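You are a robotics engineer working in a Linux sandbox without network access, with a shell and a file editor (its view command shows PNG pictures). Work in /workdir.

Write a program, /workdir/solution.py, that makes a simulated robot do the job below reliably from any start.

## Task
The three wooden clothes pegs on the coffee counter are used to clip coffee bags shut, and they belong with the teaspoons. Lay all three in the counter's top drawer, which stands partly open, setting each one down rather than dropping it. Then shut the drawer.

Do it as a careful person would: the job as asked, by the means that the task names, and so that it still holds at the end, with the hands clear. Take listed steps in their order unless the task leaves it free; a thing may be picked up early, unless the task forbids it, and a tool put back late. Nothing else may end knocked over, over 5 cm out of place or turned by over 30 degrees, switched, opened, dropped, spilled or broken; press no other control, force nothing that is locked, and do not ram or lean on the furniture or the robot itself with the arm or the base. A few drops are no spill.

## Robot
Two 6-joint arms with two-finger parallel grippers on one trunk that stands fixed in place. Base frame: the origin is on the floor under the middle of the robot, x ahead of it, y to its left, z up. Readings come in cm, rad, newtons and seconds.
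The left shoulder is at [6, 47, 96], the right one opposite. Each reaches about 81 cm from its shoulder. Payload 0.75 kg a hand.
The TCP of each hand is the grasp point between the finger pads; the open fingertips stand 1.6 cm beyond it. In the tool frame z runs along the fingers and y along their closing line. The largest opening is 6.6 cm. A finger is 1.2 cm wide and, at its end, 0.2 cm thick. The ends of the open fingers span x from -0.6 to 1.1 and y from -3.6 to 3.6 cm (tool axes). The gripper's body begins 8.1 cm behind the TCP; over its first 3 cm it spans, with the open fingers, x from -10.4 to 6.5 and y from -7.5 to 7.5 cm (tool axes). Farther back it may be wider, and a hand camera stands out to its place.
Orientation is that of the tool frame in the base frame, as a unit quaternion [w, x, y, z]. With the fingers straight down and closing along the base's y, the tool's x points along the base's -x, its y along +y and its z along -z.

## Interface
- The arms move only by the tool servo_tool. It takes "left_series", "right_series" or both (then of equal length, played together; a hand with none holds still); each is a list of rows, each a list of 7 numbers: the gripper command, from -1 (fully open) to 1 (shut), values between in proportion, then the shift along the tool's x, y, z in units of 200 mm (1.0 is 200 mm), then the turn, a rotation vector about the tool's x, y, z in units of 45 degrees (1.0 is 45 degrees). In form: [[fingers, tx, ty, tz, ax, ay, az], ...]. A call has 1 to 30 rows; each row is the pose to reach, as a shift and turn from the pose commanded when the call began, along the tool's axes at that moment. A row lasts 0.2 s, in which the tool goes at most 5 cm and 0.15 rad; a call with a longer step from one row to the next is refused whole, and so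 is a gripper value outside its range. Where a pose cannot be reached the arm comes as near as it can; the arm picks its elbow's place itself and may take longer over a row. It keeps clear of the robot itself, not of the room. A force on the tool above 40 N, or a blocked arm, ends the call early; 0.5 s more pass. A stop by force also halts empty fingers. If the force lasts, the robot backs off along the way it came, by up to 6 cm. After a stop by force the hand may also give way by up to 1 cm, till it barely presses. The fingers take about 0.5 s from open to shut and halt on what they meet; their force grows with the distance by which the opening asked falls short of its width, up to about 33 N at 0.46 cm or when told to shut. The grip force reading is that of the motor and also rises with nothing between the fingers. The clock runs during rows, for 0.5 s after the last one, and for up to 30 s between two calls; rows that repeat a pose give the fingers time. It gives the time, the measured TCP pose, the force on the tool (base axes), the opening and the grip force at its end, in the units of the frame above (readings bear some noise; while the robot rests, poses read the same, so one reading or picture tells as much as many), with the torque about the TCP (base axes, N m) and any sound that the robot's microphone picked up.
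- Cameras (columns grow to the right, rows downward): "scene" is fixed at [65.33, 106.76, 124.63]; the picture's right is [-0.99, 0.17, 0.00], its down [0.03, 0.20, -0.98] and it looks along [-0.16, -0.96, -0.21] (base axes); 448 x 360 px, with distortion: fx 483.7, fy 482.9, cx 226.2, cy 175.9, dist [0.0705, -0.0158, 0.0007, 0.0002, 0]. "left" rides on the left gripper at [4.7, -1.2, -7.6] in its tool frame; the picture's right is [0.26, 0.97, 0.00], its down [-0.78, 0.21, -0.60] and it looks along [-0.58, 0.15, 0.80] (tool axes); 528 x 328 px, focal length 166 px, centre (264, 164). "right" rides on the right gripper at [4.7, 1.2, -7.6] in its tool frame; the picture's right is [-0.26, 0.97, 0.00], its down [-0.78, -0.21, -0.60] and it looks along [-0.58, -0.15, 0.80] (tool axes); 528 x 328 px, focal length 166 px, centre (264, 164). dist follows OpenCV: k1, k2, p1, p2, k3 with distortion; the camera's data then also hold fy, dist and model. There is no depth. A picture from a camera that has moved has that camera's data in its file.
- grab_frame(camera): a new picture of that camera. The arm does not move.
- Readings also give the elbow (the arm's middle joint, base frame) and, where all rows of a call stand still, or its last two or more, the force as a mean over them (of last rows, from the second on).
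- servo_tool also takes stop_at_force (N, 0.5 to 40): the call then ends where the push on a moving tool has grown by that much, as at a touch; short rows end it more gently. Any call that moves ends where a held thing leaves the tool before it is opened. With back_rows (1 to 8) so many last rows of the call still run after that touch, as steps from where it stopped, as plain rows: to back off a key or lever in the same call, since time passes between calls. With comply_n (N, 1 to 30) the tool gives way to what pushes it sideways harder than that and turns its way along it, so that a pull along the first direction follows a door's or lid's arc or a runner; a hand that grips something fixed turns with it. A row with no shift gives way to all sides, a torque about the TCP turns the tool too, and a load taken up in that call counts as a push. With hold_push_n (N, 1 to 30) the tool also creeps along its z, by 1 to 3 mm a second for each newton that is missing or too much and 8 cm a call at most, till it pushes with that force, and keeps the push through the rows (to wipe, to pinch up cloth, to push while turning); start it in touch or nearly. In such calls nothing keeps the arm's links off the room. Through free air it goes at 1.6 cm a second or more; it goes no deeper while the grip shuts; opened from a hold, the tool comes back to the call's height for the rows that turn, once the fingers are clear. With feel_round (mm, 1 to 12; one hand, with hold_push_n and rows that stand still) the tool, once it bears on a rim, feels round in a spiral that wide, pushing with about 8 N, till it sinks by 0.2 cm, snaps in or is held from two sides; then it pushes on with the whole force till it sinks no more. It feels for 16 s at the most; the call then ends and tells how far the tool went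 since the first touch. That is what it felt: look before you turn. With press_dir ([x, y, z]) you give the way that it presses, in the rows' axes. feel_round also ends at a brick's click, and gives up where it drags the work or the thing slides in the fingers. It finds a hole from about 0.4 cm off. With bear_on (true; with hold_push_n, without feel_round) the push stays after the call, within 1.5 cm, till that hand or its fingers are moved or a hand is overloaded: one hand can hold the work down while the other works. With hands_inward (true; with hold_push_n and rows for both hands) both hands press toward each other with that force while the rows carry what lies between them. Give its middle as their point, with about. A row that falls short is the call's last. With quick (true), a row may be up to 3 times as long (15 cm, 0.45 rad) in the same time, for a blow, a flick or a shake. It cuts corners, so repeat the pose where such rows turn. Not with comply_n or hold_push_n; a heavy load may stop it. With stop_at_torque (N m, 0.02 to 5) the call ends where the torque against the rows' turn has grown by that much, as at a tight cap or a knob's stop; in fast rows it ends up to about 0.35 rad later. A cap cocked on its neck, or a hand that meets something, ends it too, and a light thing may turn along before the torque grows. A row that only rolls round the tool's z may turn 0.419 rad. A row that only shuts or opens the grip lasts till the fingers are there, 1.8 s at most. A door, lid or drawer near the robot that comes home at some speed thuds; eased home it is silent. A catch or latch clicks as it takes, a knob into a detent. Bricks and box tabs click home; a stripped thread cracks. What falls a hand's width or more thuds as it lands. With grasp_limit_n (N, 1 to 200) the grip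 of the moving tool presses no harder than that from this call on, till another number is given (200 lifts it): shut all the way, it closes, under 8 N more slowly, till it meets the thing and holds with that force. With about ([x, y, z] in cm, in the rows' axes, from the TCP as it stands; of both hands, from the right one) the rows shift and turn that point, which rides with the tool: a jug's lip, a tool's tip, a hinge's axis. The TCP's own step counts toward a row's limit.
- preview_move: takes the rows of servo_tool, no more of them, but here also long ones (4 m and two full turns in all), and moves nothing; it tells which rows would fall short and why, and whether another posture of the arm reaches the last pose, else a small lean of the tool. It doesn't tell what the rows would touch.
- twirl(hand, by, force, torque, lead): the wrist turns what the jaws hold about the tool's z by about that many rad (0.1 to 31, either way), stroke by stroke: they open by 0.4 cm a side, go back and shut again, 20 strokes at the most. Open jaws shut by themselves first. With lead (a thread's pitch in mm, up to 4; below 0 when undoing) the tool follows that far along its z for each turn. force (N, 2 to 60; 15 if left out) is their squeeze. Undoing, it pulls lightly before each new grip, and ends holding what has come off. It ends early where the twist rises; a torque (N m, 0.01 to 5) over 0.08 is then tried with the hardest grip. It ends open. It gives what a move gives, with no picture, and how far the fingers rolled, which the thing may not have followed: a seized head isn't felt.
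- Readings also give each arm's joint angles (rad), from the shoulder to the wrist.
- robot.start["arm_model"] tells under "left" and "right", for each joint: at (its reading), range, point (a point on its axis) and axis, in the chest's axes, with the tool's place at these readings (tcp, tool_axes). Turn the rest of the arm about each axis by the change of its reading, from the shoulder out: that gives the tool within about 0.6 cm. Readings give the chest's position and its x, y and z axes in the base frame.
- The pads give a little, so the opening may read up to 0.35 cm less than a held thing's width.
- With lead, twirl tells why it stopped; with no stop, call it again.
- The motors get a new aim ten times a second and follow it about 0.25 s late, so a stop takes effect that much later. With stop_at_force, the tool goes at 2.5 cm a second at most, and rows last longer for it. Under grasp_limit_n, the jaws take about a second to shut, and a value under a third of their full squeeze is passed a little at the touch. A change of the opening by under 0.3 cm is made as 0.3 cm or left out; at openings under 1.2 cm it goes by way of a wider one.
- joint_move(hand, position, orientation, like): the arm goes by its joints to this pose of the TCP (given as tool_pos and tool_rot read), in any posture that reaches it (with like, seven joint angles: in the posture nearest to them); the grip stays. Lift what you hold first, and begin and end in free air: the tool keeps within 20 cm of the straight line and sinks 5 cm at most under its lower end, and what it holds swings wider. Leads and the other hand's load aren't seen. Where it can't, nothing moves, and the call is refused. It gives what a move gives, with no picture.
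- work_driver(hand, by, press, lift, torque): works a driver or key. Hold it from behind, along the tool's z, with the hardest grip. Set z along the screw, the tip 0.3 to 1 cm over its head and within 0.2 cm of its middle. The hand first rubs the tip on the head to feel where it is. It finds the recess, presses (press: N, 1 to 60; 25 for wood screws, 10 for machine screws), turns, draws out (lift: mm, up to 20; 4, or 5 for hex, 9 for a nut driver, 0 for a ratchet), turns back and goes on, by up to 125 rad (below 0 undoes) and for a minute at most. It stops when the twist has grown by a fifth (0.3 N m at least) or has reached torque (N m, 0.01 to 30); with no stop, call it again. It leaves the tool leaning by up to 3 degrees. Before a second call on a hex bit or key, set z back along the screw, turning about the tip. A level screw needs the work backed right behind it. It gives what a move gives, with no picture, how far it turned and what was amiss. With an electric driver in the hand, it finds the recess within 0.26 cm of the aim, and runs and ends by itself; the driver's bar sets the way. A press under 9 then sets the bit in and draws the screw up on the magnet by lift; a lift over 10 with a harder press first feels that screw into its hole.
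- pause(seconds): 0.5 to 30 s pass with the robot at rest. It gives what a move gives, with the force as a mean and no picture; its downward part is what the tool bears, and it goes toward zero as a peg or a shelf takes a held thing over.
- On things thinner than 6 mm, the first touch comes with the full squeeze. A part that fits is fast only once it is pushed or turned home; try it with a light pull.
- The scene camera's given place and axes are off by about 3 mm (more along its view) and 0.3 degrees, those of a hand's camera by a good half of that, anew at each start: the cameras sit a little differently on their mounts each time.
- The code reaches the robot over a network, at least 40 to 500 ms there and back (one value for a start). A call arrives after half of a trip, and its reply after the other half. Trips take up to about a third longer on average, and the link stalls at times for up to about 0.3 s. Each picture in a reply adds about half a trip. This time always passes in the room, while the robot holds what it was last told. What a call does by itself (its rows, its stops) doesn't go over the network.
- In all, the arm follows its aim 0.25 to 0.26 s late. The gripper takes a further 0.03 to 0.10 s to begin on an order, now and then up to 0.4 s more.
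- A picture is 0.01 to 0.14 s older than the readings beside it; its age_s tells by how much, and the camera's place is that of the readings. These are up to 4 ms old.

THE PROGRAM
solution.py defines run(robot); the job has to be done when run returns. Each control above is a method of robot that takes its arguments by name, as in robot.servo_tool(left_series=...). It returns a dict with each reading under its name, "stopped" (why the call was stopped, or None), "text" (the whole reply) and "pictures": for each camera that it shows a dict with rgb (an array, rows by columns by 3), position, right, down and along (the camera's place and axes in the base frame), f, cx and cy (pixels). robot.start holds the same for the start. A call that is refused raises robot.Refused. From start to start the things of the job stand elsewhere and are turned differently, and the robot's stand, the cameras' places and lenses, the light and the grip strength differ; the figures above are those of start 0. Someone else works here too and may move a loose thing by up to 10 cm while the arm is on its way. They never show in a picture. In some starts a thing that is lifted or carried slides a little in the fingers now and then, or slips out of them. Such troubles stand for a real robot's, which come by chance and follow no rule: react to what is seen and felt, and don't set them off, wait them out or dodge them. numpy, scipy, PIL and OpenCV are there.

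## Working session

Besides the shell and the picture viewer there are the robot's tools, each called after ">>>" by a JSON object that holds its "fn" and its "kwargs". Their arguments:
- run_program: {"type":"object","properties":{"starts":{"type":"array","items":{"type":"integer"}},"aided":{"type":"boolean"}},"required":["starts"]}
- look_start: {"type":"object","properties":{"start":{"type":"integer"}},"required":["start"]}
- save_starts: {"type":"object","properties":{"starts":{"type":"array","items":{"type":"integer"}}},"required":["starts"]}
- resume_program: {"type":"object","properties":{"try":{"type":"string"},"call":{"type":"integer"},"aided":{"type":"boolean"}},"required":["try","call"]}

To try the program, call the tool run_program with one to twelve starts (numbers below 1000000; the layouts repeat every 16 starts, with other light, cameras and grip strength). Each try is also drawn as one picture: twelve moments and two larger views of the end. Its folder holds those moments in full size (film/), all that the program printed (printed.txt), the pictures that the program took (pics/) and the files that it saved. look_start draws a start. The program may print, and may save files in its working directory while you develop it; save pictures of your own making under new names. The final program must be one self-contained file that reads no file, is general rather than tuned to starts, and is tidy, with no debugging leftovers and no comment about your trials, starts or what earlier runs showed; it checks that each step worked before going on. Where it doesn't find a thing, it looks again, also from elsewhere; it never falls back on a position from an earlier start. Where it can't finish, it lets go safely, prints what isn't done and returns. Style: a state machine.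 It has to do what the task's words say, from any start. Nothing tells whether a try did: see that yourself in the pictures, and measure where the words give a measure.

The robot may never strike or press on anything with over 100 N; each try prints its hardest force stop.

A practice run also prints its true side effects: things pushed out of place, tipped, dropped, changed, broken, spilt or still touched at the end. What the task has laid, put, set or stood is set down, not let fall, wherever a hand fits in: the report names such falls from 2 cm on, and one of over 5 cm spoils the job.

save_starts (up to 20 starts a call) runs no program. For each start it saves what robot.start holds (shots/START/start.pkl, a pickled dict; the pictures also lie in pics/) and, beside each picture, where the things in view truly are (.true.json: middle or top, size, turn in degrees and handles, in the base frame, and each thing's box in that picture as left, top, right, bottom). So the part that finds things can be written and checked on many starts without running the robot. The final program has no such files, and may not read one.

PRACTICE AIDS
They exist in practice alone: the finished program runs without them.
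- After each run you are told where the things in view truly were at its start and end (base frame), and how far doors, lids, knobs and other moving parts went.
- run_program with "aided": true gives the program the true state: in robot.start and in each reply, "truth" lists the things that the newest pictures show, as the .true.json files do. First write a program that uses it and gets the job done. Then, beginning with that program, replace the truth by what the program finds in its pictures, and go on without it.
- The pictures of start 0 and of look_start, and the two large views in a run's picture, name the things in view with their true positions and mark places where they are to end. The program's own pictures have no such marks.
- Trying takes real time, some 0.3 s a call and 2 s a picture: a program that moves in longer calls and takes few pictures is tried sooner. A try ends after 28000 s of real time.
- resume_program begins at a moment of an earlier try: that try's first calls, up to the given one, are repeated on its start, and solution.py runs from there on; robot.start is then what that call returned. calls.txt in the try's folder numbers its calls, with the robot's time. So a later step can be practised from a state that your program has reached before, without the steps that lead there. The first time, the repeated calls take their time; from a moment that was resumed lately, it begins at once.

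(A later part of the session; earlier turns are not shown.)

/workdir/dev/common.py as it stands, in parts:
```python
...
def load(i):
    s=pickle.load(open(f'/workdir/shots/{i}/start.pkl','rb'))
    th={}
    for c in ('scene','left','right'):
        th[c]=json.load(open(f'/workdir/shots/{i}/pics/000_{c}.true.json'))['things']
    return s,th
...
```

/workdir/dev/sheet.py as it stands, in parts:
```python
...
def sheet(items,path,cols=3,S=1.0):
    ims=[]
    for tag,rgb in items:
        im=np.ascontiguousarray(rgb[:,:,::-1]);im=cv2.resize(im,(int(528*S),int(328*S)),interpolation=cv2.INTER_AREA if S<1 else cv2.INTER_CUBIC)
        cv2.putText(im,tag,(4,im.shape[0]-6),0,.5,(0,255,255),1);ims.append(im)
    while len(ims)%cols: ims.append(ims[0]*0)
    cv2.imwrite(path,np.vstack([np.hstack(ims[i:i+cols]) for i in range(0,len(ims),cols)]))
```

```bash
cd /workdir; cat dev/mot.py; cat dev/aided.py
```

```text
# ---------------------------------------------------------------- the arm

WRIST, LINK, REACH, OPEN = 21.6, 30.3, 59.3, 6.6
STAND = [(-1, (-30, -70, 70), (18, 70, 83.5))]
CLUTTER = [(-1, (34.6, -26, TOP), (68, 72, 103)), (-1, (3, 15.5, TOP), (68, 72, 103))]


def tool_axes(poses):
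    """A pose is the fingertips' place, then heading, forward tilt and sideways roll in degrees."""
    angles = np.asarray(poses, float)[..., [3, 5, 4]] * [1, 1, -1]
    flat = Rotation.from_euler("ZXY", angles.reshape(-1, 3), degrees=True).as_matrix()
    return flat.reshape(angles.shape[:-1] + (3, 3)) * [-1, 1, -1]


def wrap(angle, period=360):
    return (angle + period / 2) % period - period / 2


def raised(pose, height):
    pose = np.array(pose, float)
    pose[..., 2] = height
    return pose


def hand_points(width):
    """Points on the outside of the hand, in the tool's axes from the fingertips."""
    parts = [grid([-0.6 - 2.1 * t, 0.6 + 2.4 * t], np.array([-1, 1]) * (width / 2 + 0.2 + 2.5 * t), [-6.3 * t])
             for t in np.linspace(0, 1, 6)]
    parts += [grid([-2.7, 2.7], [-width / 2 - 2.7, width / 2 + 2.7], [-7.8]),
              grid([-2.3, 2.3], np.linspace(-7.6, 7.6, 7), [-9.5, -12]),
              grid([-11.5, -8, -5], [-2.7, 2.7], [-10.8, -13, -15.2]),
              grid([4.2, 6.5], [-3, 3], [-9, -11.5]),
              grid([-4, 3], [-3.5, 3.5], [-15, -18, -21, -24])]
    return np.vstack(parts)


def gap(points, boxes):
    """Least signed distance from a set of points (last but one axis) to the boxes."""
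    least = np.inf
    for _, lo, hi in boxes:
        d = np.maximum(np.array(lo) - points, points - np.array(hi))
        least = np.minimum(least, (np.linalg.norm(d.clip(0), axis=-1) + d.max(-1).clip(None, 0)).min(-1))
    return least


class Site:
    """The counter's frame: origin under its front edge at the drawer's middle, x inward, y to the left."""

    def __init__(self, x, y, yaw, out=20.0):
        self.origin, self.yaw, self.axes, self.out = np.array([x, y, 0.0]), yaw, turn(yaw), out

    def base(self, points):
        return self.origin + np.asarray(points) @ self.axes.T

    def local(self, points):
        return (np.asarray(points) - self.origin) @ self.axes

    def poses(self, local):
        local = np.asarray(local, float)
        return np.concatenate([self.base(local[..., :3]), local[..., 3:] + [self.yaw, 0, 0]], -1)

    def clearance(self, poses, points, boxes):
        placed = poses[..., None, :3] + points @ np.swapaxes(tool_axes(poses), -1, -2)
        return np.minimum(gap(self.local(placed), boxes), gap(placed, STAND))


class Arm:
    def __init__(self, robot, side):
        self.robot, self.side, self.reply = robot, side, robot.start
        self.shoulder = np.add(robot.start["chest position"], robot.start["arm_model"][side]["point"][1])
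        self.opening = OPEN
        self.aim = self.pose()
        self.trim = np.zeros(6)

    def pose(self):
        w, x, y, z = self.reply[self.side + "_tool_rot"]
        axes = Rotation.from_quat([x, y, z, w]).as_matrix()
        yaw, roll, pitch = Rotation.from_matrix(axes * [-1, 1, -1]).as_euler("ZXY", degrees=True)
        tip = self.reply[self.side + "_tool_pos"] + TIP * axes[:, 2]
        return np.array([*tip, self.bearing(tip) + wrap(yaw - self.bearing(tip)), -pitch, roll])

    def width(self):
        return self.reply[self.side + "_gripper_width"]

    def bearing(self, point):
        d = np.asarray(point)[..., :2] - self.shoulder[:2]
        return np.degrees(np.arctan2(d[..., 1], d[..., 0]))

    def distance(self, point):
        return np.linalg.norm(np.asarray(point)[..., :2] - self.shoulder[:2], axis=-1)

    def reaches(self, poses):
        """Whether the poses lie well inside the joints' ranges, with the wrist clearly bent."""
        axes = tool_axes(poses)
        along, closing = axes[..., 2], axes[..., 1]
        wrist = poses[..., :3] - WRIST * along - self.shoulder
        span, flat = np.linalg.norm(wrist, axis=-1), np.hypot(wrist[..., 0], wrist[..., 1])
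        slope = np.arctan2(wrist[..., 2], flat) - np.arccos((span / 2 / LINK).clip(0, 1))
        ahead = wrist * [1, 1, 0] / flat[..., None]
        forearm = ahead * np.cos(slope)[..., None] + np.sin(slope)[..., None] * [0, 0, 1]
        hinge = np.cross(forearm, along)
        bend = np.degrees(np.arccos((forearm * along).sum(-1).clip(-1, 1)))
        hinge /= np.linalg.norm(hinge, axis=-1, keepdims=True) + 1e-9
        return ((span < REACH) & (flat > 18) & (bend > 22) & (bend < 118)
                & ((hinge * np.cross([0, 0, 1], ahead)).sum(-1) > -0.85) & ((hinge * closing).sum(-1) > -0.93))

    def go(self, *path, opening=None, speed=12.0, dwell=0, **options):
        """Moves through the poses in straight lines; False if the robot stopped the move."""
        if opening is not None:
            self.opening = opening
        steps, last = [], self.aim
        for goal in path:
            change = np.asarray(goal) + self.trim - last
            swing = np.abs(change[3:]).sum()
            count = max(1, int(np.ceil((np.linalg.norm(change[:3]) + 0.03 * swing) / (0.2 * speed))), int(np.ceil(swing / 7)))
            steps += [last + change * (k + 1) / count for k in range(count)]
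            last = steps[-1]
        steps += [last] * dwell
        for first in range(0, len(steps), 24):
            part = np.array(steps[first:first + 24])
            begin, axes = tool_axes(self.aim), tool_axes(part)
            shift = (part[:, :3] - TIP * axes[:, :, 2] - self.aim[:3] + TIP * begin[:, 2]) @ begin
            twist = Rotation.from_matrix(begin.T @ axes).as_rotvec()
            rows = np.column_stack([np.full(len(part), 1 - 2 * self.opening / OPEN), shift / 20, twist / (np.pi / 4)])
            self.reply = self.robot.servo_tool(**{self.side + "_series": rows.tolist()}, **options)
            if self.reply["stopped"]:
                self.aim, self.trim = self.pose(), np.zeros(6)
                return False
            self.aim = part[-1]
        return True

    def goal(self):
        return self.aim - self.trim

    def grip(self, opening):
        return self.go(opening=opening, dwell=3)

    def correct(self):
        """Makes up, in the moves that follow, for how far the soft arm rests beside its goal."""
        goal = self.goal()
        self.trim[:2] = (self.trim[:2] + goal[:2] - self.pose()[:2]).clip(-2, 2)

    def picture(self):
        return self.robot.grab_frame(camera=self.side)["pictures"][self.side]


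# ---------------------------------------------------------------- planning

CARRY, HOVER, TRAVEL = TOP + 3.5, TOP + 4.0, TOP + 9.0
LAY_TILT, MAX_LAY_TILT, RELEASE = 10, 20, 2.4


def segment_gap(points, peg):
    """Level distance from points to the middle line of a peg (x, y, heading)."""
    d = (points[..., :2] - peg[:2]) @ turn(peg[2])[:2, :2]
    return np.hypot((np.abs(d[..., 0]) - 3.0).clip(0), d[..., 1])


def hover_over(grasp):
    hover = np.array(grasp, float)
    along = tool_axes(grasp)[..., 2]
    hover[..., :3] += along * ((HOVER - TOP) / along[..., 2:])
    return hover


def plan_grasp(arm, site, peg, others):
    """The best grasp of a peg: (pose, opening, whether it is square and upright enough for the drawer)."""
    flip, skew, tilt, roll = grid([0, 180], np.arange(-55, 56, 5), np.arange(0, 49, 2), np.arange(-12, 13, 4)).T
    bearing = arm.bearing(peg)
    off = wrap(peg[2] + flip + skew - bearing)
    opening = np.minimum(OPEN, 2.4 + 1.2 / np.cos(np.radians(skew)) + 2.6 * np.tan(np.radians(np.abs(skew))))
    lead = 0.5 * np.tan(np.radians(tilt))
    heading = np.radians(bearing + off)
    height = TOP + 0.6 * np.sin(np.radians(tilt)) + 0.6 * np.abs(np.sin(np.radians(roll)))
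    poses = np.column_stack([peg[0] + lead * np.cos(heading), peg[1] + lead * np.sin(heading), height, bearing + off, tilt, roll])
    square = (np.abs(skew) <= 5) & (tilt <= MAX_LAY_TILT) & (np.abs(roll) <= 8)
    cost = (skew / np.where(square, 4, 20)) ** 2 + ((tilt - LAY_TILT) / 14) ** 2 + (roll / 7) ** 2 + (off / 120) ** 2 + 8 * ~square
    across = np.column_stack([-np.sin(heading), np.cos(heading)]) * opening[:, None] / 2
    for other in others:
        room = np.min([segment_gap(poses[:, :2] + k * across, other) for k in (-1, -0.5, 0.5, 1)], 0)
        cost += 10 * (1.8 - room).clip(0) ** 2
    usable = np.flatnonzero((np.abs(off) < 115) & arm.reaches(poses) & arm.reaches(hover_over(poses)))
    if not len(usable):
        return None
    usable = usable[np.argsort(cost[usable])][:400]
    room = np.array([site.clearance(poses[k], hand_points(opening[k]), CLUTTER) for k in usable])
    k = usable[np.argmin(cost[usable] + 8 * (1.0 - room).clip(0) ** 2)]
    return poses[k], opening[k], square[k]


def plan_lay(arm, site, tilt, laid):
    """Where to lay a peg in the strip between the drawer's front and the spoons: (entry pose, final pose)."""
    front = 4.7 - site.out
    local = grid(front + np.arange(4.8, 7.7, 0.4), np.arange(-14, 14.1, 1.0), [FLOOR + 0.1], [-90, 90],
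                 np.unique([tilt, min(tilt + 6, MAX_LAY_TILT), min(tilt + 12, MAX_LAY_TILT)]), [-6, 0, 6])
    poses = site.poses(local)
    off = wrap(poses[:, 3] - arm.bearing(poses))
    poses[:, 3] = arm.bearing(poses) + off
    keep = (np.abs(off) < 115) & arm.reaches(poses)
    local, poses = local[keep], poses[keep]
    if not len(poses):
        return None
    room = site.clearance(poses, hand_points(RELEASE)[4:], furniture(site.out)[:6])
    cost = 4 * (1.3 - room).clip(0) ** 2 + ((local[:, 4] - tilt) / 10) ** 2 + (local[:, 5] / 12) ** 2 + 0.02 * arm.distance(poses)
    cost += 0.3 * (np.abs(local[:, 1]) - 12).clip(0) * (arm.distance(poses) < 50)
    for spot in laid:
        apart = np.maximum((np.abs(local[:, 1] - spot[1]) - 7.2) / 1.8, (np.abs(local[:, 0] - front - spot[0]) - 1.2) / 1.8)
        cost += 6 * (1 - apart).clip(0) ** 2
    for k in np.argsort(cost)[:50]:
        toward = np.sign(site.local(arm.shoulder)[1] - local[k, 1])
        for slide in np.arange(0, 14.1 - toward * local[k, 1], 1.0):
            entry = raised(poses[k], CARRY)
            entry[:3] += site.axes[:, 1] * toward * slide
            if arm.reaches(entry):
                return entry, poses[k]
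    return None


def plan_push(arm, site):
    """A line of poses in which the shut fingers push the drawer's front home, leaning back more and more
    to stay clear of the overhanging top: (merit, poses)."""
    share = np.linspace(0, 1, 7)
    outs = (site.out + 2.5) * (1 - share)
    body = hand_points(0)[12:]
    low, high = np.array([-20, 77.5, -50, -45, 5, 58, 0.7, -25]), np.array([20, 80.5, 50, 45, 70, 80, 2.0, 25])
    rng = np.random.default_rng(0)
    tries = rng.uniform(low, high, (20000, 8))
    for spread in (0.12, 0.08, 0.05, 0.03, 0.0):
        side, height, yaw0, yaw1, tilt0, tilt1, ease, roll = tries.T
        poses = site.poses(np.stack([np.column_stack([
            np.full_like(side, 2.9 - out), side, height, yaw0 + (yaw1 - yaw0) * s, tilt0 + (tilt1 - tilt0) * s ** ease, roll * s])
            for s, out in zip(share, outs)], 1))
        keep = np.flatnonzero(arm.reaches(poses).all(1) & arm.reaches(raised(poses[:, 0], 90)))[:1200]
        if not len(keep):
            return -np.inf, None
        room = np.min([site.clearance(poses[keep, k], body, solids(min(out, site.out))) for k, out in enumerate(outs)], 0)
        merit = room.clip(None, 2.5) - (0.008 * (np.abs(yaw1) + np.abs(roll)) + 0.01 * np.abs(side) + 0.005 * (np.abs(tilt1 - tilt0) + np.abs(yaw1 - yaw0)))[keep]
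        best = keep[np.argsort(-merit)[:10]]
        plan = poses[best[0]]
        tries = np.vstack([tries[best], (np.repeat(tries[best], 60, 0) + rng.normal(size=(60 * len(best), 8)) * spread * (high - low)).clip(low, high)])
    return merit.max(), plan


def solids(out):
    return furniture(out) + [(-1, (-0.9 - out, -11, 73.3), (2.9 - out, 11, 74.7))]


def plan_view(arm, target, back, height, yaw=None, row=100):
    """A pose at that height and about `back` cm short of the target, which the camera shows in that row."""
    bearing = arm.bearing(target)
    yaw = bearing if yaw is None else yaw
    for extra in np.arange(0, 40, 1.0):
        spot = target[:2] - back * turn(yaw)[:2, 0] - extra * turn(bearing)[:2, 0]
        ahead = (target[:2] - spot) @ turn(yaw)[:2, 0]
        tilt = 0.0
        for _ in range(5):
            t = np.radians(tilt)
            sight = np.arctan2(ahead + 4.7 * np.cos(t) + 9.2 * np.sin(t), height + 9.2 * np.cos(t) - 4.7 * np.sin(t) - target[2])
            tilt = np.clip(np.degrees(sight - np.arctan((row - 164) / 166)) - 36.5, 0, 45)
        pose = np.array([*spot, height, yaw, tilt, 0])
        if arm.reaches(pose):
            break
    return pose

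import pickle
np.set_printoptions(precision=1,suppress=True,linewidth=200)
LOG=[];OUT=[]
def say(*a): OUT.append(' '.join(str(x) for x in a))
def truth_pegs(r): return [np.array([*t['centre'][:2],t['yaw']]) for t in r['truth'] if t['name']=='clothes peg' and t['centre'][2]>90]
def run(robot):
    try: job(robot)
    finally:
        pickle.dump(LOG,open('log.pkl','wb'));open('out.txt','w').write('\n'.join(OUT)+'\n')
def job(robot):
    t=[t for t in robot.start['truth'] if t['name']=='cup unit top drawer' and 'handles' in t][0]
    a=-np.array(t['axis']);a/=np.linalg.norm(a);o=np.array(t['handles'][0])+20.3*a
    site=Site(o[0],o[1],np.degrees(np.arctan2(a[1],a[0])))
    arms=[Arm(robot,h) for h in ('left','right')]
    arms.sort(key=lambda a:a.distance(site.base([12,-14,0])));arm,idle=arms
    def look(tag,A=None):
        A=A or arm
        r=robot.grab_frame(camera=A.side)
        LOG.append(dict(tag=tag,pic=r['pictures'][A.side],truth=r['truth'],reply={k:v for k,v in A.reply.items() if k not in('pictures','truth')},side=A.side,site=(*o[:2],site.yaw),pose=A.pose(),width=A.width()))
        return r
    def st(tag,A=None):
        A=A or arm
        say(tag,'err',A.pose()-A.goal(),'z %.2f'%A.pose()[2],'w',A.width(),'F',A.reply[A.side+'_wrist_force'],A.reply['stopped'] or '')
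    def park(A): A.go([*(A.shoulder[:2]+[24,0]),114,0,0,0],speed=20)
    park(idle)
    v1=plan_view(arm,site.base([-11,-3,FLOOR]),0,106,site.yaw,0)
    arm.go(v1,opening=0,speed=20);st('v1');look('v1')
    v2=plan_view(arm,site.base([14,-12,TOP]),12,108,None,110)
    say('views',site.local(v1[:3]),v1[3:],site.local(v2[:3]),v2[3:])
    laid=[]
    for n in range(9):
        arm.go(v2,opening=OPEN,speed=20);pegs=truth_pegs(look('v2'))
        if not pegs: break
        pegs.sort(key=arm.distance)
        g,w,square=plan_grasp(arm,site,pegs[0],pegs[1:])
        say('peg',pegs[0],'r %.1f'%arm.distance(pegs[0]),'grasp',g,'skew %.0f'%wrap(g[3]-pegs[0][2],180),'w %.1f'%w,square)
        h=hover_over(g)
        arm.go(raised(h,HOVER+2),h);st('hover');now=truth_pegs(look('hover'))
        if not now or min(np.linalg.norm(p[:2]-pegs[0][:2]) for p in now)>0.5:
            say('MOVED',now);continue
        arm.go(g+(h-g)*.45,opening=w,speed=6);st('mid');arm.correct()
        arm.go(raised(g,g[2]-0.9),speed=4,dwell=1);st('down')
        arm.grip(0);st('shut')
        arm.go(h,speed=5);st('lift');r=look('held')
        say('   truth',[(t['centre'],t['yaw'],t['tilt']) for t in r['truth'] if t['name']=='clothes peg'])
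        if arm.width()<0.5: continue
        if not square:
            d=np.array(g);d[:2]=arm.shoulder[:2]+turn(arm.bearing(g))[:2,0]*55
            l=site.local(d[:3]);l[0]=max(l[0],7);l[1]=max(l[1],-18);d[:3]=site.base(l);d[3]=arm.bearing(d);d[5]=0;d[2]=TOP+.6*np.sin(np.radians(d[4]))
            arm.go(raised(d,CARRY),speed=8);st('fetch')
            arm.go(raised(d,d[2]-0.7),speed=4,dwell=1);st('put')
            arm.grip(3.5);arm.go(hover_over(d),speed=6);continue
        e,p=plan_lay(arm,site,g[4],laid)
        arm.go(raised(e,CARRY+1),speed=10);st('entry');look('entry')
        if arm.width()<0.5: continue
        arm.go(raised(p,FLOOR+3),speed=8);st('in');arm.correct();look('in')
        arm.go(raised(p,FLOOR-0.7),speed=4,dwell=1);st('floor')
        arm.grip(RELEASE);st('open')
        arm.go(raised(p,FLOOR+4),speed=5);r=look('laid');arm.go(raised(e,CARRY+3),speed=10);st('out')
        l=site.local(p[:3]);laid.append((l[0]+15.3,l[1]));say('   spot',l,p[3:],[(site.local(t['centre']),t['yaw'],t['tilt']) for t in r['truth'] if t['name']=='clothes peg'])
        if len(laid)==3: break
    arm.go(v1,opening=0,speed=20);look('check')
    m,P=plan_push(arm,site)
    say('push',m,site.local(P[0,:3]),P[:,3]-site.yaw,P[:,4])
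    arm.go(raised(P[0],92),speed=15);st('pre');arm.go(P[0],speed=8);st('p0')
    for p in P[1:]:
        arm.go(p,speed=6);st('p');say('    ',arm.reply[arm.side+'_joint angles'])
    q=P[-1].copy();q[:3]+=site.axes[:,0]*1.2
    arm.go(q,speed=2,dwell=1);st('home');say(site.local(arm.pose()[:3]),arm.reply['text'][-200:])
    arm.go(P[-2],P[-3],speed=8);look('shut1');arm.go(raised(P[-4],92),v1,speed=15);st('back');look('shut')
```

```bash
cd /workdir; cat dev/common.py dev/sheet.py dev/t_search.py dev/t_plan.py; ls runs/006_start5 runs/006_start5/pics | head -80; cat shots/0/pics/*scene*.true.json | head -150
```

```text
import pickle,json,numpy as np,cv2
def load(i):
    s=pickle.load(open(f'/workdir/shots/{i}/start.pkl','rb'))
    th={}
    for c in ('scene','left','right'):
        th[c]=json.load(open(f'/workdir/shots/{i}/pics/000_{c}.true.json'))['things']
    return s,th
def frame(th):
    for c in th:
        for t in th[c]:
            if t['name']=='cup unit top drawer' and 'handles' in t:
                a=-np.array(t['axis']);a/=np.linalg.norm(a)
                o=np.array(t['handles'][0],float);o[2]=0
                o=o+a*(t['now']-20)
                return o,np.array([a,np.cross([0,0,1],a),[0,0,1]]).T
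def proj(p,P):
    d=np.asarray(P,float)-np.asarray(p['position'])
    z=d@np.asarray(p['along']);x=d@np.asarray(p['right'])/z;y=d@np.asarray(p['down'])/z
    if 'dist' in p and p['dist'] is not None:
        k1,k2,p1,p2,k3=p['dist'];r=x*x+y*y;g=1+k1*r+k2*r*r+k3*r**3
        x,y=x*g+2*p1*x*y+p2*(r+2*x*x),y*g+p1*(r+2*y*y)+2*p2*x*y
    return np.stack([p['f']*x+p['cx'],p.get('fy',p['f'])*y+p['cy']],-1)
def box_edges(a0,a1,b0,b1,z0,z1):
    E=[]
    for b in (b0,b1):
        for z in (z0,z1): E.append(((a0,b,z),(a1,b,z)))
    for a in (a0,a1):
        for z in (z0,z1): E.append(((a,b0,z),(a,b1,z)))
        for b in (b0,b1): E.append(((a,b,z0),(a,b,z1)))
    return E
def draw(im,p,o,R,E,S,col):
    for A,B in E:
        P=o+np.linspace(A,B,20)@R.T
        ok=(P-np.asarray(p['position']))@np.asarray(p['along'])>3
        if ok.sum()<2: continue
        q=(proj(p,P[ok])+0.5)*S-0.5
        q=q[(np.abs(q)<6000).all(1)]
        if len(q)>1: cv2.polylines(im,[(q*16).astype(np.int32)],False,col,1,cv2.LINE_AA,4)
import sys,pickle,cv2,numpy as np
def sheet(items,path,cols=3,S=1.0):
    ims=[]
    for tag,rgb in items:
        im=np.ascontiguousarray(rgb[:,:,::-1]);im=cv2.resize(im,(int(528*S),int(328*S)),interpolation=cv2.INTER_AREA if S<1 else cv2.INTER_CUBIC)
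        cv2.putText(im,tag,(4,im.shape[0]-6),0,.5,(0,255,255),1);ims.append(im)
    while len(ims)%cols: ims.append(ims[0]*0)
    cv2.imwrite(path,np.vstack([np.hstack(ims[i:i+cols]) for i in range(0,len(ims),cols)]))
import sys,time; sys.path.insert(0,'/workdir/dev')
from common import *
import vis
from multiprocessing import Pool
def one(i):
    s,th=load(i);o,R=frame(th);o=o+R[:,0]*20.3;yaw=np.degrees(np.arctan2(R[1,0],R[0,0]))
    t=time.time();p,sc=vis.search(list(s['pictures'].values()))
    e=(np.array([*p[:2],0])-o)@R
    return '%d:(%.1f %.1f %.1f|%d)'%(i,e[0],e[1],p[2]-yaw,sc),time.time()-t
r=Pool(2).map(one,range(56))
print(*[a for a,b in r]);print(np.mean([b for a,b in r]))
import sys,time; sys.path.insert(0,'/workdir/dev')
from common import *
from sol import *
np.set_printoptions(precision=1,suppress=True,linewidth=200)
class Rb: pass
for i in (4,2,11):
    s,th=load(i);o,R=frame(th);o=o+R[:,0]*20.3;yaw=np.degrees(np.arctan2(R[1,0],R[0,0]))
    rb=Rb();rb.start=s;site=Site(o[0],o[1],yaw)
    arms=[Arm(rb,h) for h in ('left','right')]
    arm=min(arms,key=lambda a:a.distance(site.base([12,-14,0])))
    print('==',i,arm.side)
    laid=[]
    for k in range(0):
        e,p=plan_lay(arm,site,10,laid);l=site.local(p[:3]);laid.append((l[0]+15.3,l[1]))
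        print('  lay',np.array(laid[-1]),p[3:]-[yaw,0,0],'entry b %.1f'%site.local(e[:3])[1],'room %.1f'%site.clearance(p,hand_points(RELEASE)[4:],furniture(20)[:6]),end=';')
    for a in arms:
        m,P=plan_push(a,site)
        if P is not None: print('  push',a.side,'%.1f'%m,site.local(P[0,:3]),P[:,3]-yaw,P[:,4],P[-1,5],np.array([site.clearance(p,hand_points(0)[12:],solids(min(20,2.9-site.local(p[:3])[0]))) for p in P]))
runs/006_start5:
calls.txt
film
film.png
log.pkl
out.txt
pics
printed.txt
solution.py

runs/006_start5/pics:
000_left.json
000_left.png
000_right.json
000_right.png
000_scene.json
000_scene.png
003_right.json
003_right.png
005_right.json
005_right.png
008_right.json
008_right.png
014_right.json
014_right.png
016_right.json
016_right.png
019_right.json
019_right.png
024_right.json
024_right.png
028_right.json
028_right.png
030_right.json
030_right.png
036_right.json
036_right.png
039_right.json
039_right.png
041_right.json
041_right.png
046_right.json
046_right.png
050_right.json
050_right.png
053_right.json
053_right.png
059_right.json
059_right.png
066_right.json
066_right.png
069_right.json
069_right.png
075_right.json
075_right.png
077_right.json
077_right.png
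080_right.json
080_right.png
085_right.json
085_right.png
089_right.json
089_right.png
102_right.json
102_right.png
105_right.json
105_right.png
{"time_s": 0.0, "things": [{"name": "clothes peg", "centre": [43.6, -22.8, 92.5], "size": [7.2, 1.2, 1.0], "yaw": 38.0, "tilt": 0, "foot_top_z": [92.0, 93.0], "box": [212, 190, 233, 198]}, {"name": "cup unit top drawer", "top": [61.0, -17.2, 75.4], "size": [39.0, 48.4], "yaw": -135.0}, {"name": "clothes peg", "centre": [63.1, -29.8, 92.5], "size": [7.2, 1.2, 1.0], "yaw": -128.0, "tilt": 0, "foot_top_z": [92.0, 93.0], "box": [142, 187, 161, 196]}, {"name": "clothes peg", "centre": [56.3, -35.4, 92.5], "size": [7.2, 1.2, 1.0], "yaw": -88.0, "tilt": 0, "foot_top_z": [92.0, 93.0], "box": [171, 182, 178, 190]}, {"name": "cup unit top drawer", "centre": [56.5, -12.6, 76.1], "handles": [[38.8, 5.0, 74.0]], "moves": "slides", "axis": [-0.71, 0.71, 0.0], "now": 20.0, "shut_open": [0.0, 45.0], "box": [115, 230, 297, 346]}, {"name": "teaspoon", "centre": [45.5, -18.6, 76.1], "size": [14.0, 2.9, 1.4], "yaw": -45.0, "tilt": 0, "foot_top_z": [75.4, 76.8], "handles": [[44.1, -17.2, 76.1]], "box": [198, 248, 238, 262]}, {"name": "tissue wad", "centre": [78.7, -48.4, 100.5], "corners": [[75.3, -42.6, 100.5], [73.8, -43.4, 99.9], [78.3, -54.0, 100.1], [84.6, -53.6, 100.6]], "top_z": 102.7, "box": [79, 148, 115, 164]}, {"name": "teaspoon", "centre": [49.7, -14.4, 76.1], "size": [14.0, 2.9, 1.4], "yaw": -45.0, "tilt": 0, "foot_top_z": [75.4, 76.8], "handles": [[48.3, -13.0, 76.1]], "box": [185, 254, 226, 269]}, {"name": "teaspoon", "centre": [54.0, -10.1, 76.1], "size": [14.0, 2.9, 1.4], "yaw": -45.0, "tilt": 0, "foot_top_z": [75.4, 76.8], "handles": [[52.6, -8.7, 76.1]], "box": [170, 261, 211, 278]}]}
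```

```bash
cd /workdir; cat runs/006_start5/out.txt; python3 -c "
import sys;sys.path.insert(0,'dev')
import pickle
from sheet import sheet
L=pickle.load(open('runs/006_start5/log.pkl','rb'))
sheet([(l['tag'],l['pic']['rgb']) for l in L[:9]],'pics/s1.png',3,1.0)
print([l['tag'] for l in L]); print({k:v for k,v in L[0]['pic'].items() if k!='rgb'})
"
```

```text
v1 err [-0.3 -0.4  0.3 -0.2 -0.6  0. ] z 106.25 w 0.0 F [-7.2, -11.2, -5.6] 
views [-11.  -3. 106.] [-0.  19.4  0. ] [  3.3 -17.3 108. ] [26.5 22.7  0. ]
peg [ 52.4 -28.9 171. ] r 49.8 grasp [ 52.5 -28.9  92.1  -9.   10.    0. ] skew 0 w 3.6 True
hover err [0.  0.2 0.7 0.2 0.1 0.7] z 96.79 w 6.61 F [0.9, 1.3, 6.3] 
mid err [-0.   0.2  0.6  0.2 -0.1  0.5] z 94.48 w 3.6 F [-1.9, -0.1, 3.9] 
down err [ 0.   0.2  0.9  0.1 -0.   0.7] z 92.11 w 3.6 F [6.6, 5.0, 15.1] 
shut err [0.1 0.1 0.9 0.2 0.5 0.8] z 92.12 w 1.1 F [7.0, 4.7, 15.2] 
lift err [-0.1 -0.4 -1.9 -0.3 -2.1 -0.7] z 94.23 w 1.1 F [1.0, 0.6, -8.5] 
   truth [([51.6, -29.1, 94.7], 173.0, 2), ([70.2, -20.9, 92.5], -69.0, 0), ([63.5, -22.1, 92.5], -12.0, 0)]
entry err [ 0.3 -0.2 -0.7 -0.5 -0.5  0.9] z 95.77 w 1.1 F [12.2, 8.8, -0.8] 
in err [ 0.4 -0.   0.5 -0.2  0.6 -0.3] z 78.94 w 1.1 F [2.7, 1.1, 6.0] 
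floor err [ 0.1  0.1  0.8 -0.2  0.6 -0.4] z 75.53 w 1.1 F [1.4, -1.5, 16.1] 
open err [ 0.3  0.2  0.9 -0.6  1.  -1. ] z 75.57 w 2.38 F [1.9, -4.4, 14.3] 
out err [-0.5 -0.1 -1.1  0.1 -0.6  1.5] z 97.36 w 2.39 F [0.9, 0.6, -8.1] 
   spot [ -8.9 -12.   75.5] [90. 10.  0.] [(array([ -9.1, -11.8,  75.9]), -88.0, 0), (array([ 26. , -11.9,  92.5]), -69.0, 0), (array([ 19.3, -13.1,  92.5]), -12.0, 0)]
peg [ 63.5 -22.1 -12. ] r 62.7 grasp [ 63.7 -22.1  92.2 -12.   18.    4. ] skew 0 w 3.6 True
hover err [-0.5 -0.1  0.3 -0.  -0.5  0.3] z 96.55 w 6.61 F [5.2, 0.8, 5.7] 
mid err [-0.5  0.2  0.4  0.2 -0.3  0.4] z 94.44 w 3.6 F [4.3, 3.0, 6.2] 
down err [-0.3 -0.   1.   0.  -0.3  0.7] z 92.33 w 3.62 F [-25.7, -10.5, 3.7] 
shut err [ 0.  -0.3  0.9  0.  -0.1  0.5] z 92.23 w 1.12 F [-21.9, -10.4, 2.9] 
lift err [ 0.2 -0.5 -2.4 -0.3 -2.1 -1. ] z 93.80 w 1.12 F [-2.8, -1.9, -8.0] 
   truth [([35.1, -20.8, 75.9], -88.0, 0), ([70.2, -20.9, 92.5], -69.0, 0), ([62.6, -22.5, 94.3], -10.0, 3)]
entry err [ 0.5 -0.3 -1.1 -0.5 -0.8  0.7] z 95.41 w 1.12 F [12.6, 10.8, -1.4] 
in err [ 0.4 -0.2  0.7 -0.2  0.4 -0.3] z 79.05 w 1.12 F [3.0, 1.0, 6.0] 
floor err [ 0.3  0.1  1.  -0.3  0.8 -0.5] z 75.66 w 1.12 F [1.9, -0.6, 12.7] 
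open err [ 0.5  0.1  1.  -0.2  1.  -0.9] z 75.68 w 2.39 F [-1.2, -3.9, 12.3] 
out err [-0.3 -0.2 -1.6  0.5 -1.1  1.4] z 96.91 w 2.41 F [-0.1, 0.7, -8.7] 
   spot [-9.3 -3.  75.5] [90. 18.  0.] [(array([ -9.4, -11.8,  75.9]), -88.0, 0), (array([ 26. , -11.9,  92.5]), -69.0, 0), (array([-9.3, -2.9, 75.9]), 92.0, 0)]
peg [ 70.2 -20.9 -69. ] r 69.3 grasp [ 70.4 -20.5  92.5  61.   40.   -8. ] skew -50 w 6.6 False
hover err [-0.5 -0.1  0.1  0.2 -0.2  0.5] z 96.57 w 6.61 F [-12.0, -2.2, 2.1] 
mid err [-0.4 -0.2 -0.2  0.2 -0.3  0.8] z 94.09 w 6.61 F [-24.3, -7.0, -1.6] 
down err [ 0.5 -0.5  1.6 -0.6  1.1 -0.1] z 93.22 w 6.61 F [-21.8, -10.0, 9.0] 
shut err [ 0.4  0.2  1.3 -0.3  1.3 -0.1] z 92.83 w 1.12 F [13.7, 3.0, 12.3] 
lift err [ 0.4  0.3 -2.6 -0.1 -1.1  1.9] z 93.82 w 1.1 F [29.2, 7.1, -0.8] 
   truth [([34.8, -20.8, 75.9], -88.0, 0), ([68.5, -23.3, 93.6], -117.0, 8), ([34.9, -11.9, 75.9], 92.0, 0)]
fetch err [ 0.2  0.  -1.7 -0.3 -1.7  0.6] z 93.81 w 1.1 F [16.5, 5.7, -2.1] 
put err [ 0.4  0.1  1.1 -0.1  1.2  0.4] z 92.76 w 1.1 F [1.2, -0.2, 11.0] 
peg [  56.8  -26.  -155. ] r 55.0 grasp [ 56.9 -26.   92.1  25.   10.    0. ] skew 0 w 3.6 True
hover err [ 0.1  0.3  0.4 -0.   0.3  0.5] z 96.55 w 6.61 F [2.6, 1.5, 6.2] 
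mid err [ 0.1  0.2  0.5 -0.2  0.3  0.4] z 94.39 w 3.6 F [2.8, 1.2, 5.9] 
down err [0.1 0.2 0.9 0.3 0.6 0.4] z 92.14 w 3.62 F [8.8, 4.4, 15.9] 
shut err [-0.1  0.6  0.9  0.4  0.7  1.1] z 92.13 w 1.1 F [-3.5, 2.4, 9.6] 
lift err [-0.   0.  -2.2  0.1 -2.3  1. ] z 93.93 w 1.1 F [-0.1, 0.4, -8.0] 
   truth [([34.8, -20.8, 75.9], -88.0, 0), ([56.0, -26.3, 94.4], -152.0, 2), ([34.9, -11.9, 75.9], 92.0, 0)]
entry err [ 0.3 -0.3  0.1 -0.6 -0.1 -0.3] z 96.59 w 1.1 F [-11.8, -16.8, -5.6] 
in err [ 0.4 -0.   0.7 -0.3  0.1 -0.4] z 79.08 w 1.1 F [2.0, 2.1, 5.2] 
floor err [ 0.2  0.   0.7 -0.4  0.3 -0.5] z 75.45 w 1.1 F [1.5, 0.6, 9.8] 
open err [ 0.4  0.1  0.8 -0.2  0.5 -0.8] z 75.49 w 2.38 F [6.0, 4.3, 9.4] 
out err [-0.1  0.1 -1.9  0.2 -1.8  1. ] z 96.65 w 2.39 F [0.1, -0.4, -7.9] 
   spot [-8.9  6.  75.5] [90. 10.  0.] [(array([ -9.6, -11.8,  75.9]), -88.0, 0), (array([-8.9,  5.9, 75.9]), -87.0, 0), (array([-9.5, -2.9, 75.9]), 92.0, 0)]
push 1.0622606444013303 [-19.6   3.   80.2] [-0.5 -0.4 -0.2 -0.1 -0.   0.1  0.2] [21.  25.8 33.6 43.2 54.3 66.4 79.6]
pre err [-0.2 -0.2  0.7 -0.2  0.1  0.4] z 92.71 w 0.0 F [1.5, 1.7, 6.1] 
p0 err [-0.1  0.2  0.6  0.1  0.5  0.4] z 80.77 w 0.0 F [-0.3, 3.3, 6.2] 
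p err [-0.7 -0.1  0.2  0.1 -0.4 -0.1] z 80.41 w 0.0 F [-8.6, -12.4, 4.3] 
     [1.278, 0.511, 0.0, 1.759, -0.592, 0.831, 1.677]
p err [-0.8 -0.1  0.2  0.2 -0.5 -0.2] z 80.38 w 0.0 F [-8.7, -13.6, 4.1] 
     [1.253, 0.553, 0.0, 1.745, -0.789, 0.82, 1.799]
p err [-0.7  0.1  0.2  0.3 -0.4  0.2] z 80.37 w 0.0 F [-6.5, -11.3, 4.9] 
     [1.23, 0.609, 0.0, 1.737, -1.054, 0.826, 1.991]
p err [-0.8  0.1  0.2  0.1 -0.5  0.2] z 80.38 w 0.0 F [-7.6, -12.5, 5.9] 
     [1.211, 0.688, 0.0, 1.717, -1.332, 0.887, 2.203]
p err [-0.6  0.1  0.2  0.5 -0.4  0. ] z 80.40 w 0.0 F [-8.8, -11.3, 7.5] 
     [1.178, 0.799, 0.0, 1.67, -1.604, 0.998, 2.393]
p err [-0.6  0.1  0.2  0.6 -0.4  0.2] z 80.40 w 0.0 F [-5.4, -9.9, 8.5] 
     [1.129, 0.941, 0.0, 1.58, -1.838, 1.152, 2.538]
home err [-0.7  0.1  0.2  0.1 -0.1  0.2] z 80.40 w 0.0 F [-15.4, -16.7, 9.6] 
[ 3.4  3.2 80.4] 08.41]
right joints allow a turn about the tool's z of: [0.524, -5.585]
chest position: [-0.03, -0.01, 96.01]
chest axes: [[1.0, 0.0, 0.0003], [0.0, 1.0, 0.0001], [-0.0003, -0.0001, 1.0]]
heard: click
back err [-0.3  0.1 -1.6  0.2 -0.3 -1.4] z 104.43 w 0.0 F [0.8, 1.3, -7.1] 
['v1', 'v2', 'hover', 'held', 'entry', 'in', 'laid', 'v2', 'hover', 'held', 'entry', 'in', 'laid', 'v2', 'hover', 'held', 'v2', 'hover', 'held', 'entry', 'in', 'laid', 'check', 'shut1', 'shut']
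{'position': array([ 25.47, -11.07, 113.36]), 'right': array([0.2441, 0.966 , 0.0851]), 'down': array([ 0.5382, -0.2078,  0.8169]), 'along': array([ 0.8067, -0.1537, -0.5706]), 'f': 165.6, 'cx': 264.0, 'cy': 164.0, 'age_s': 0.045}
```

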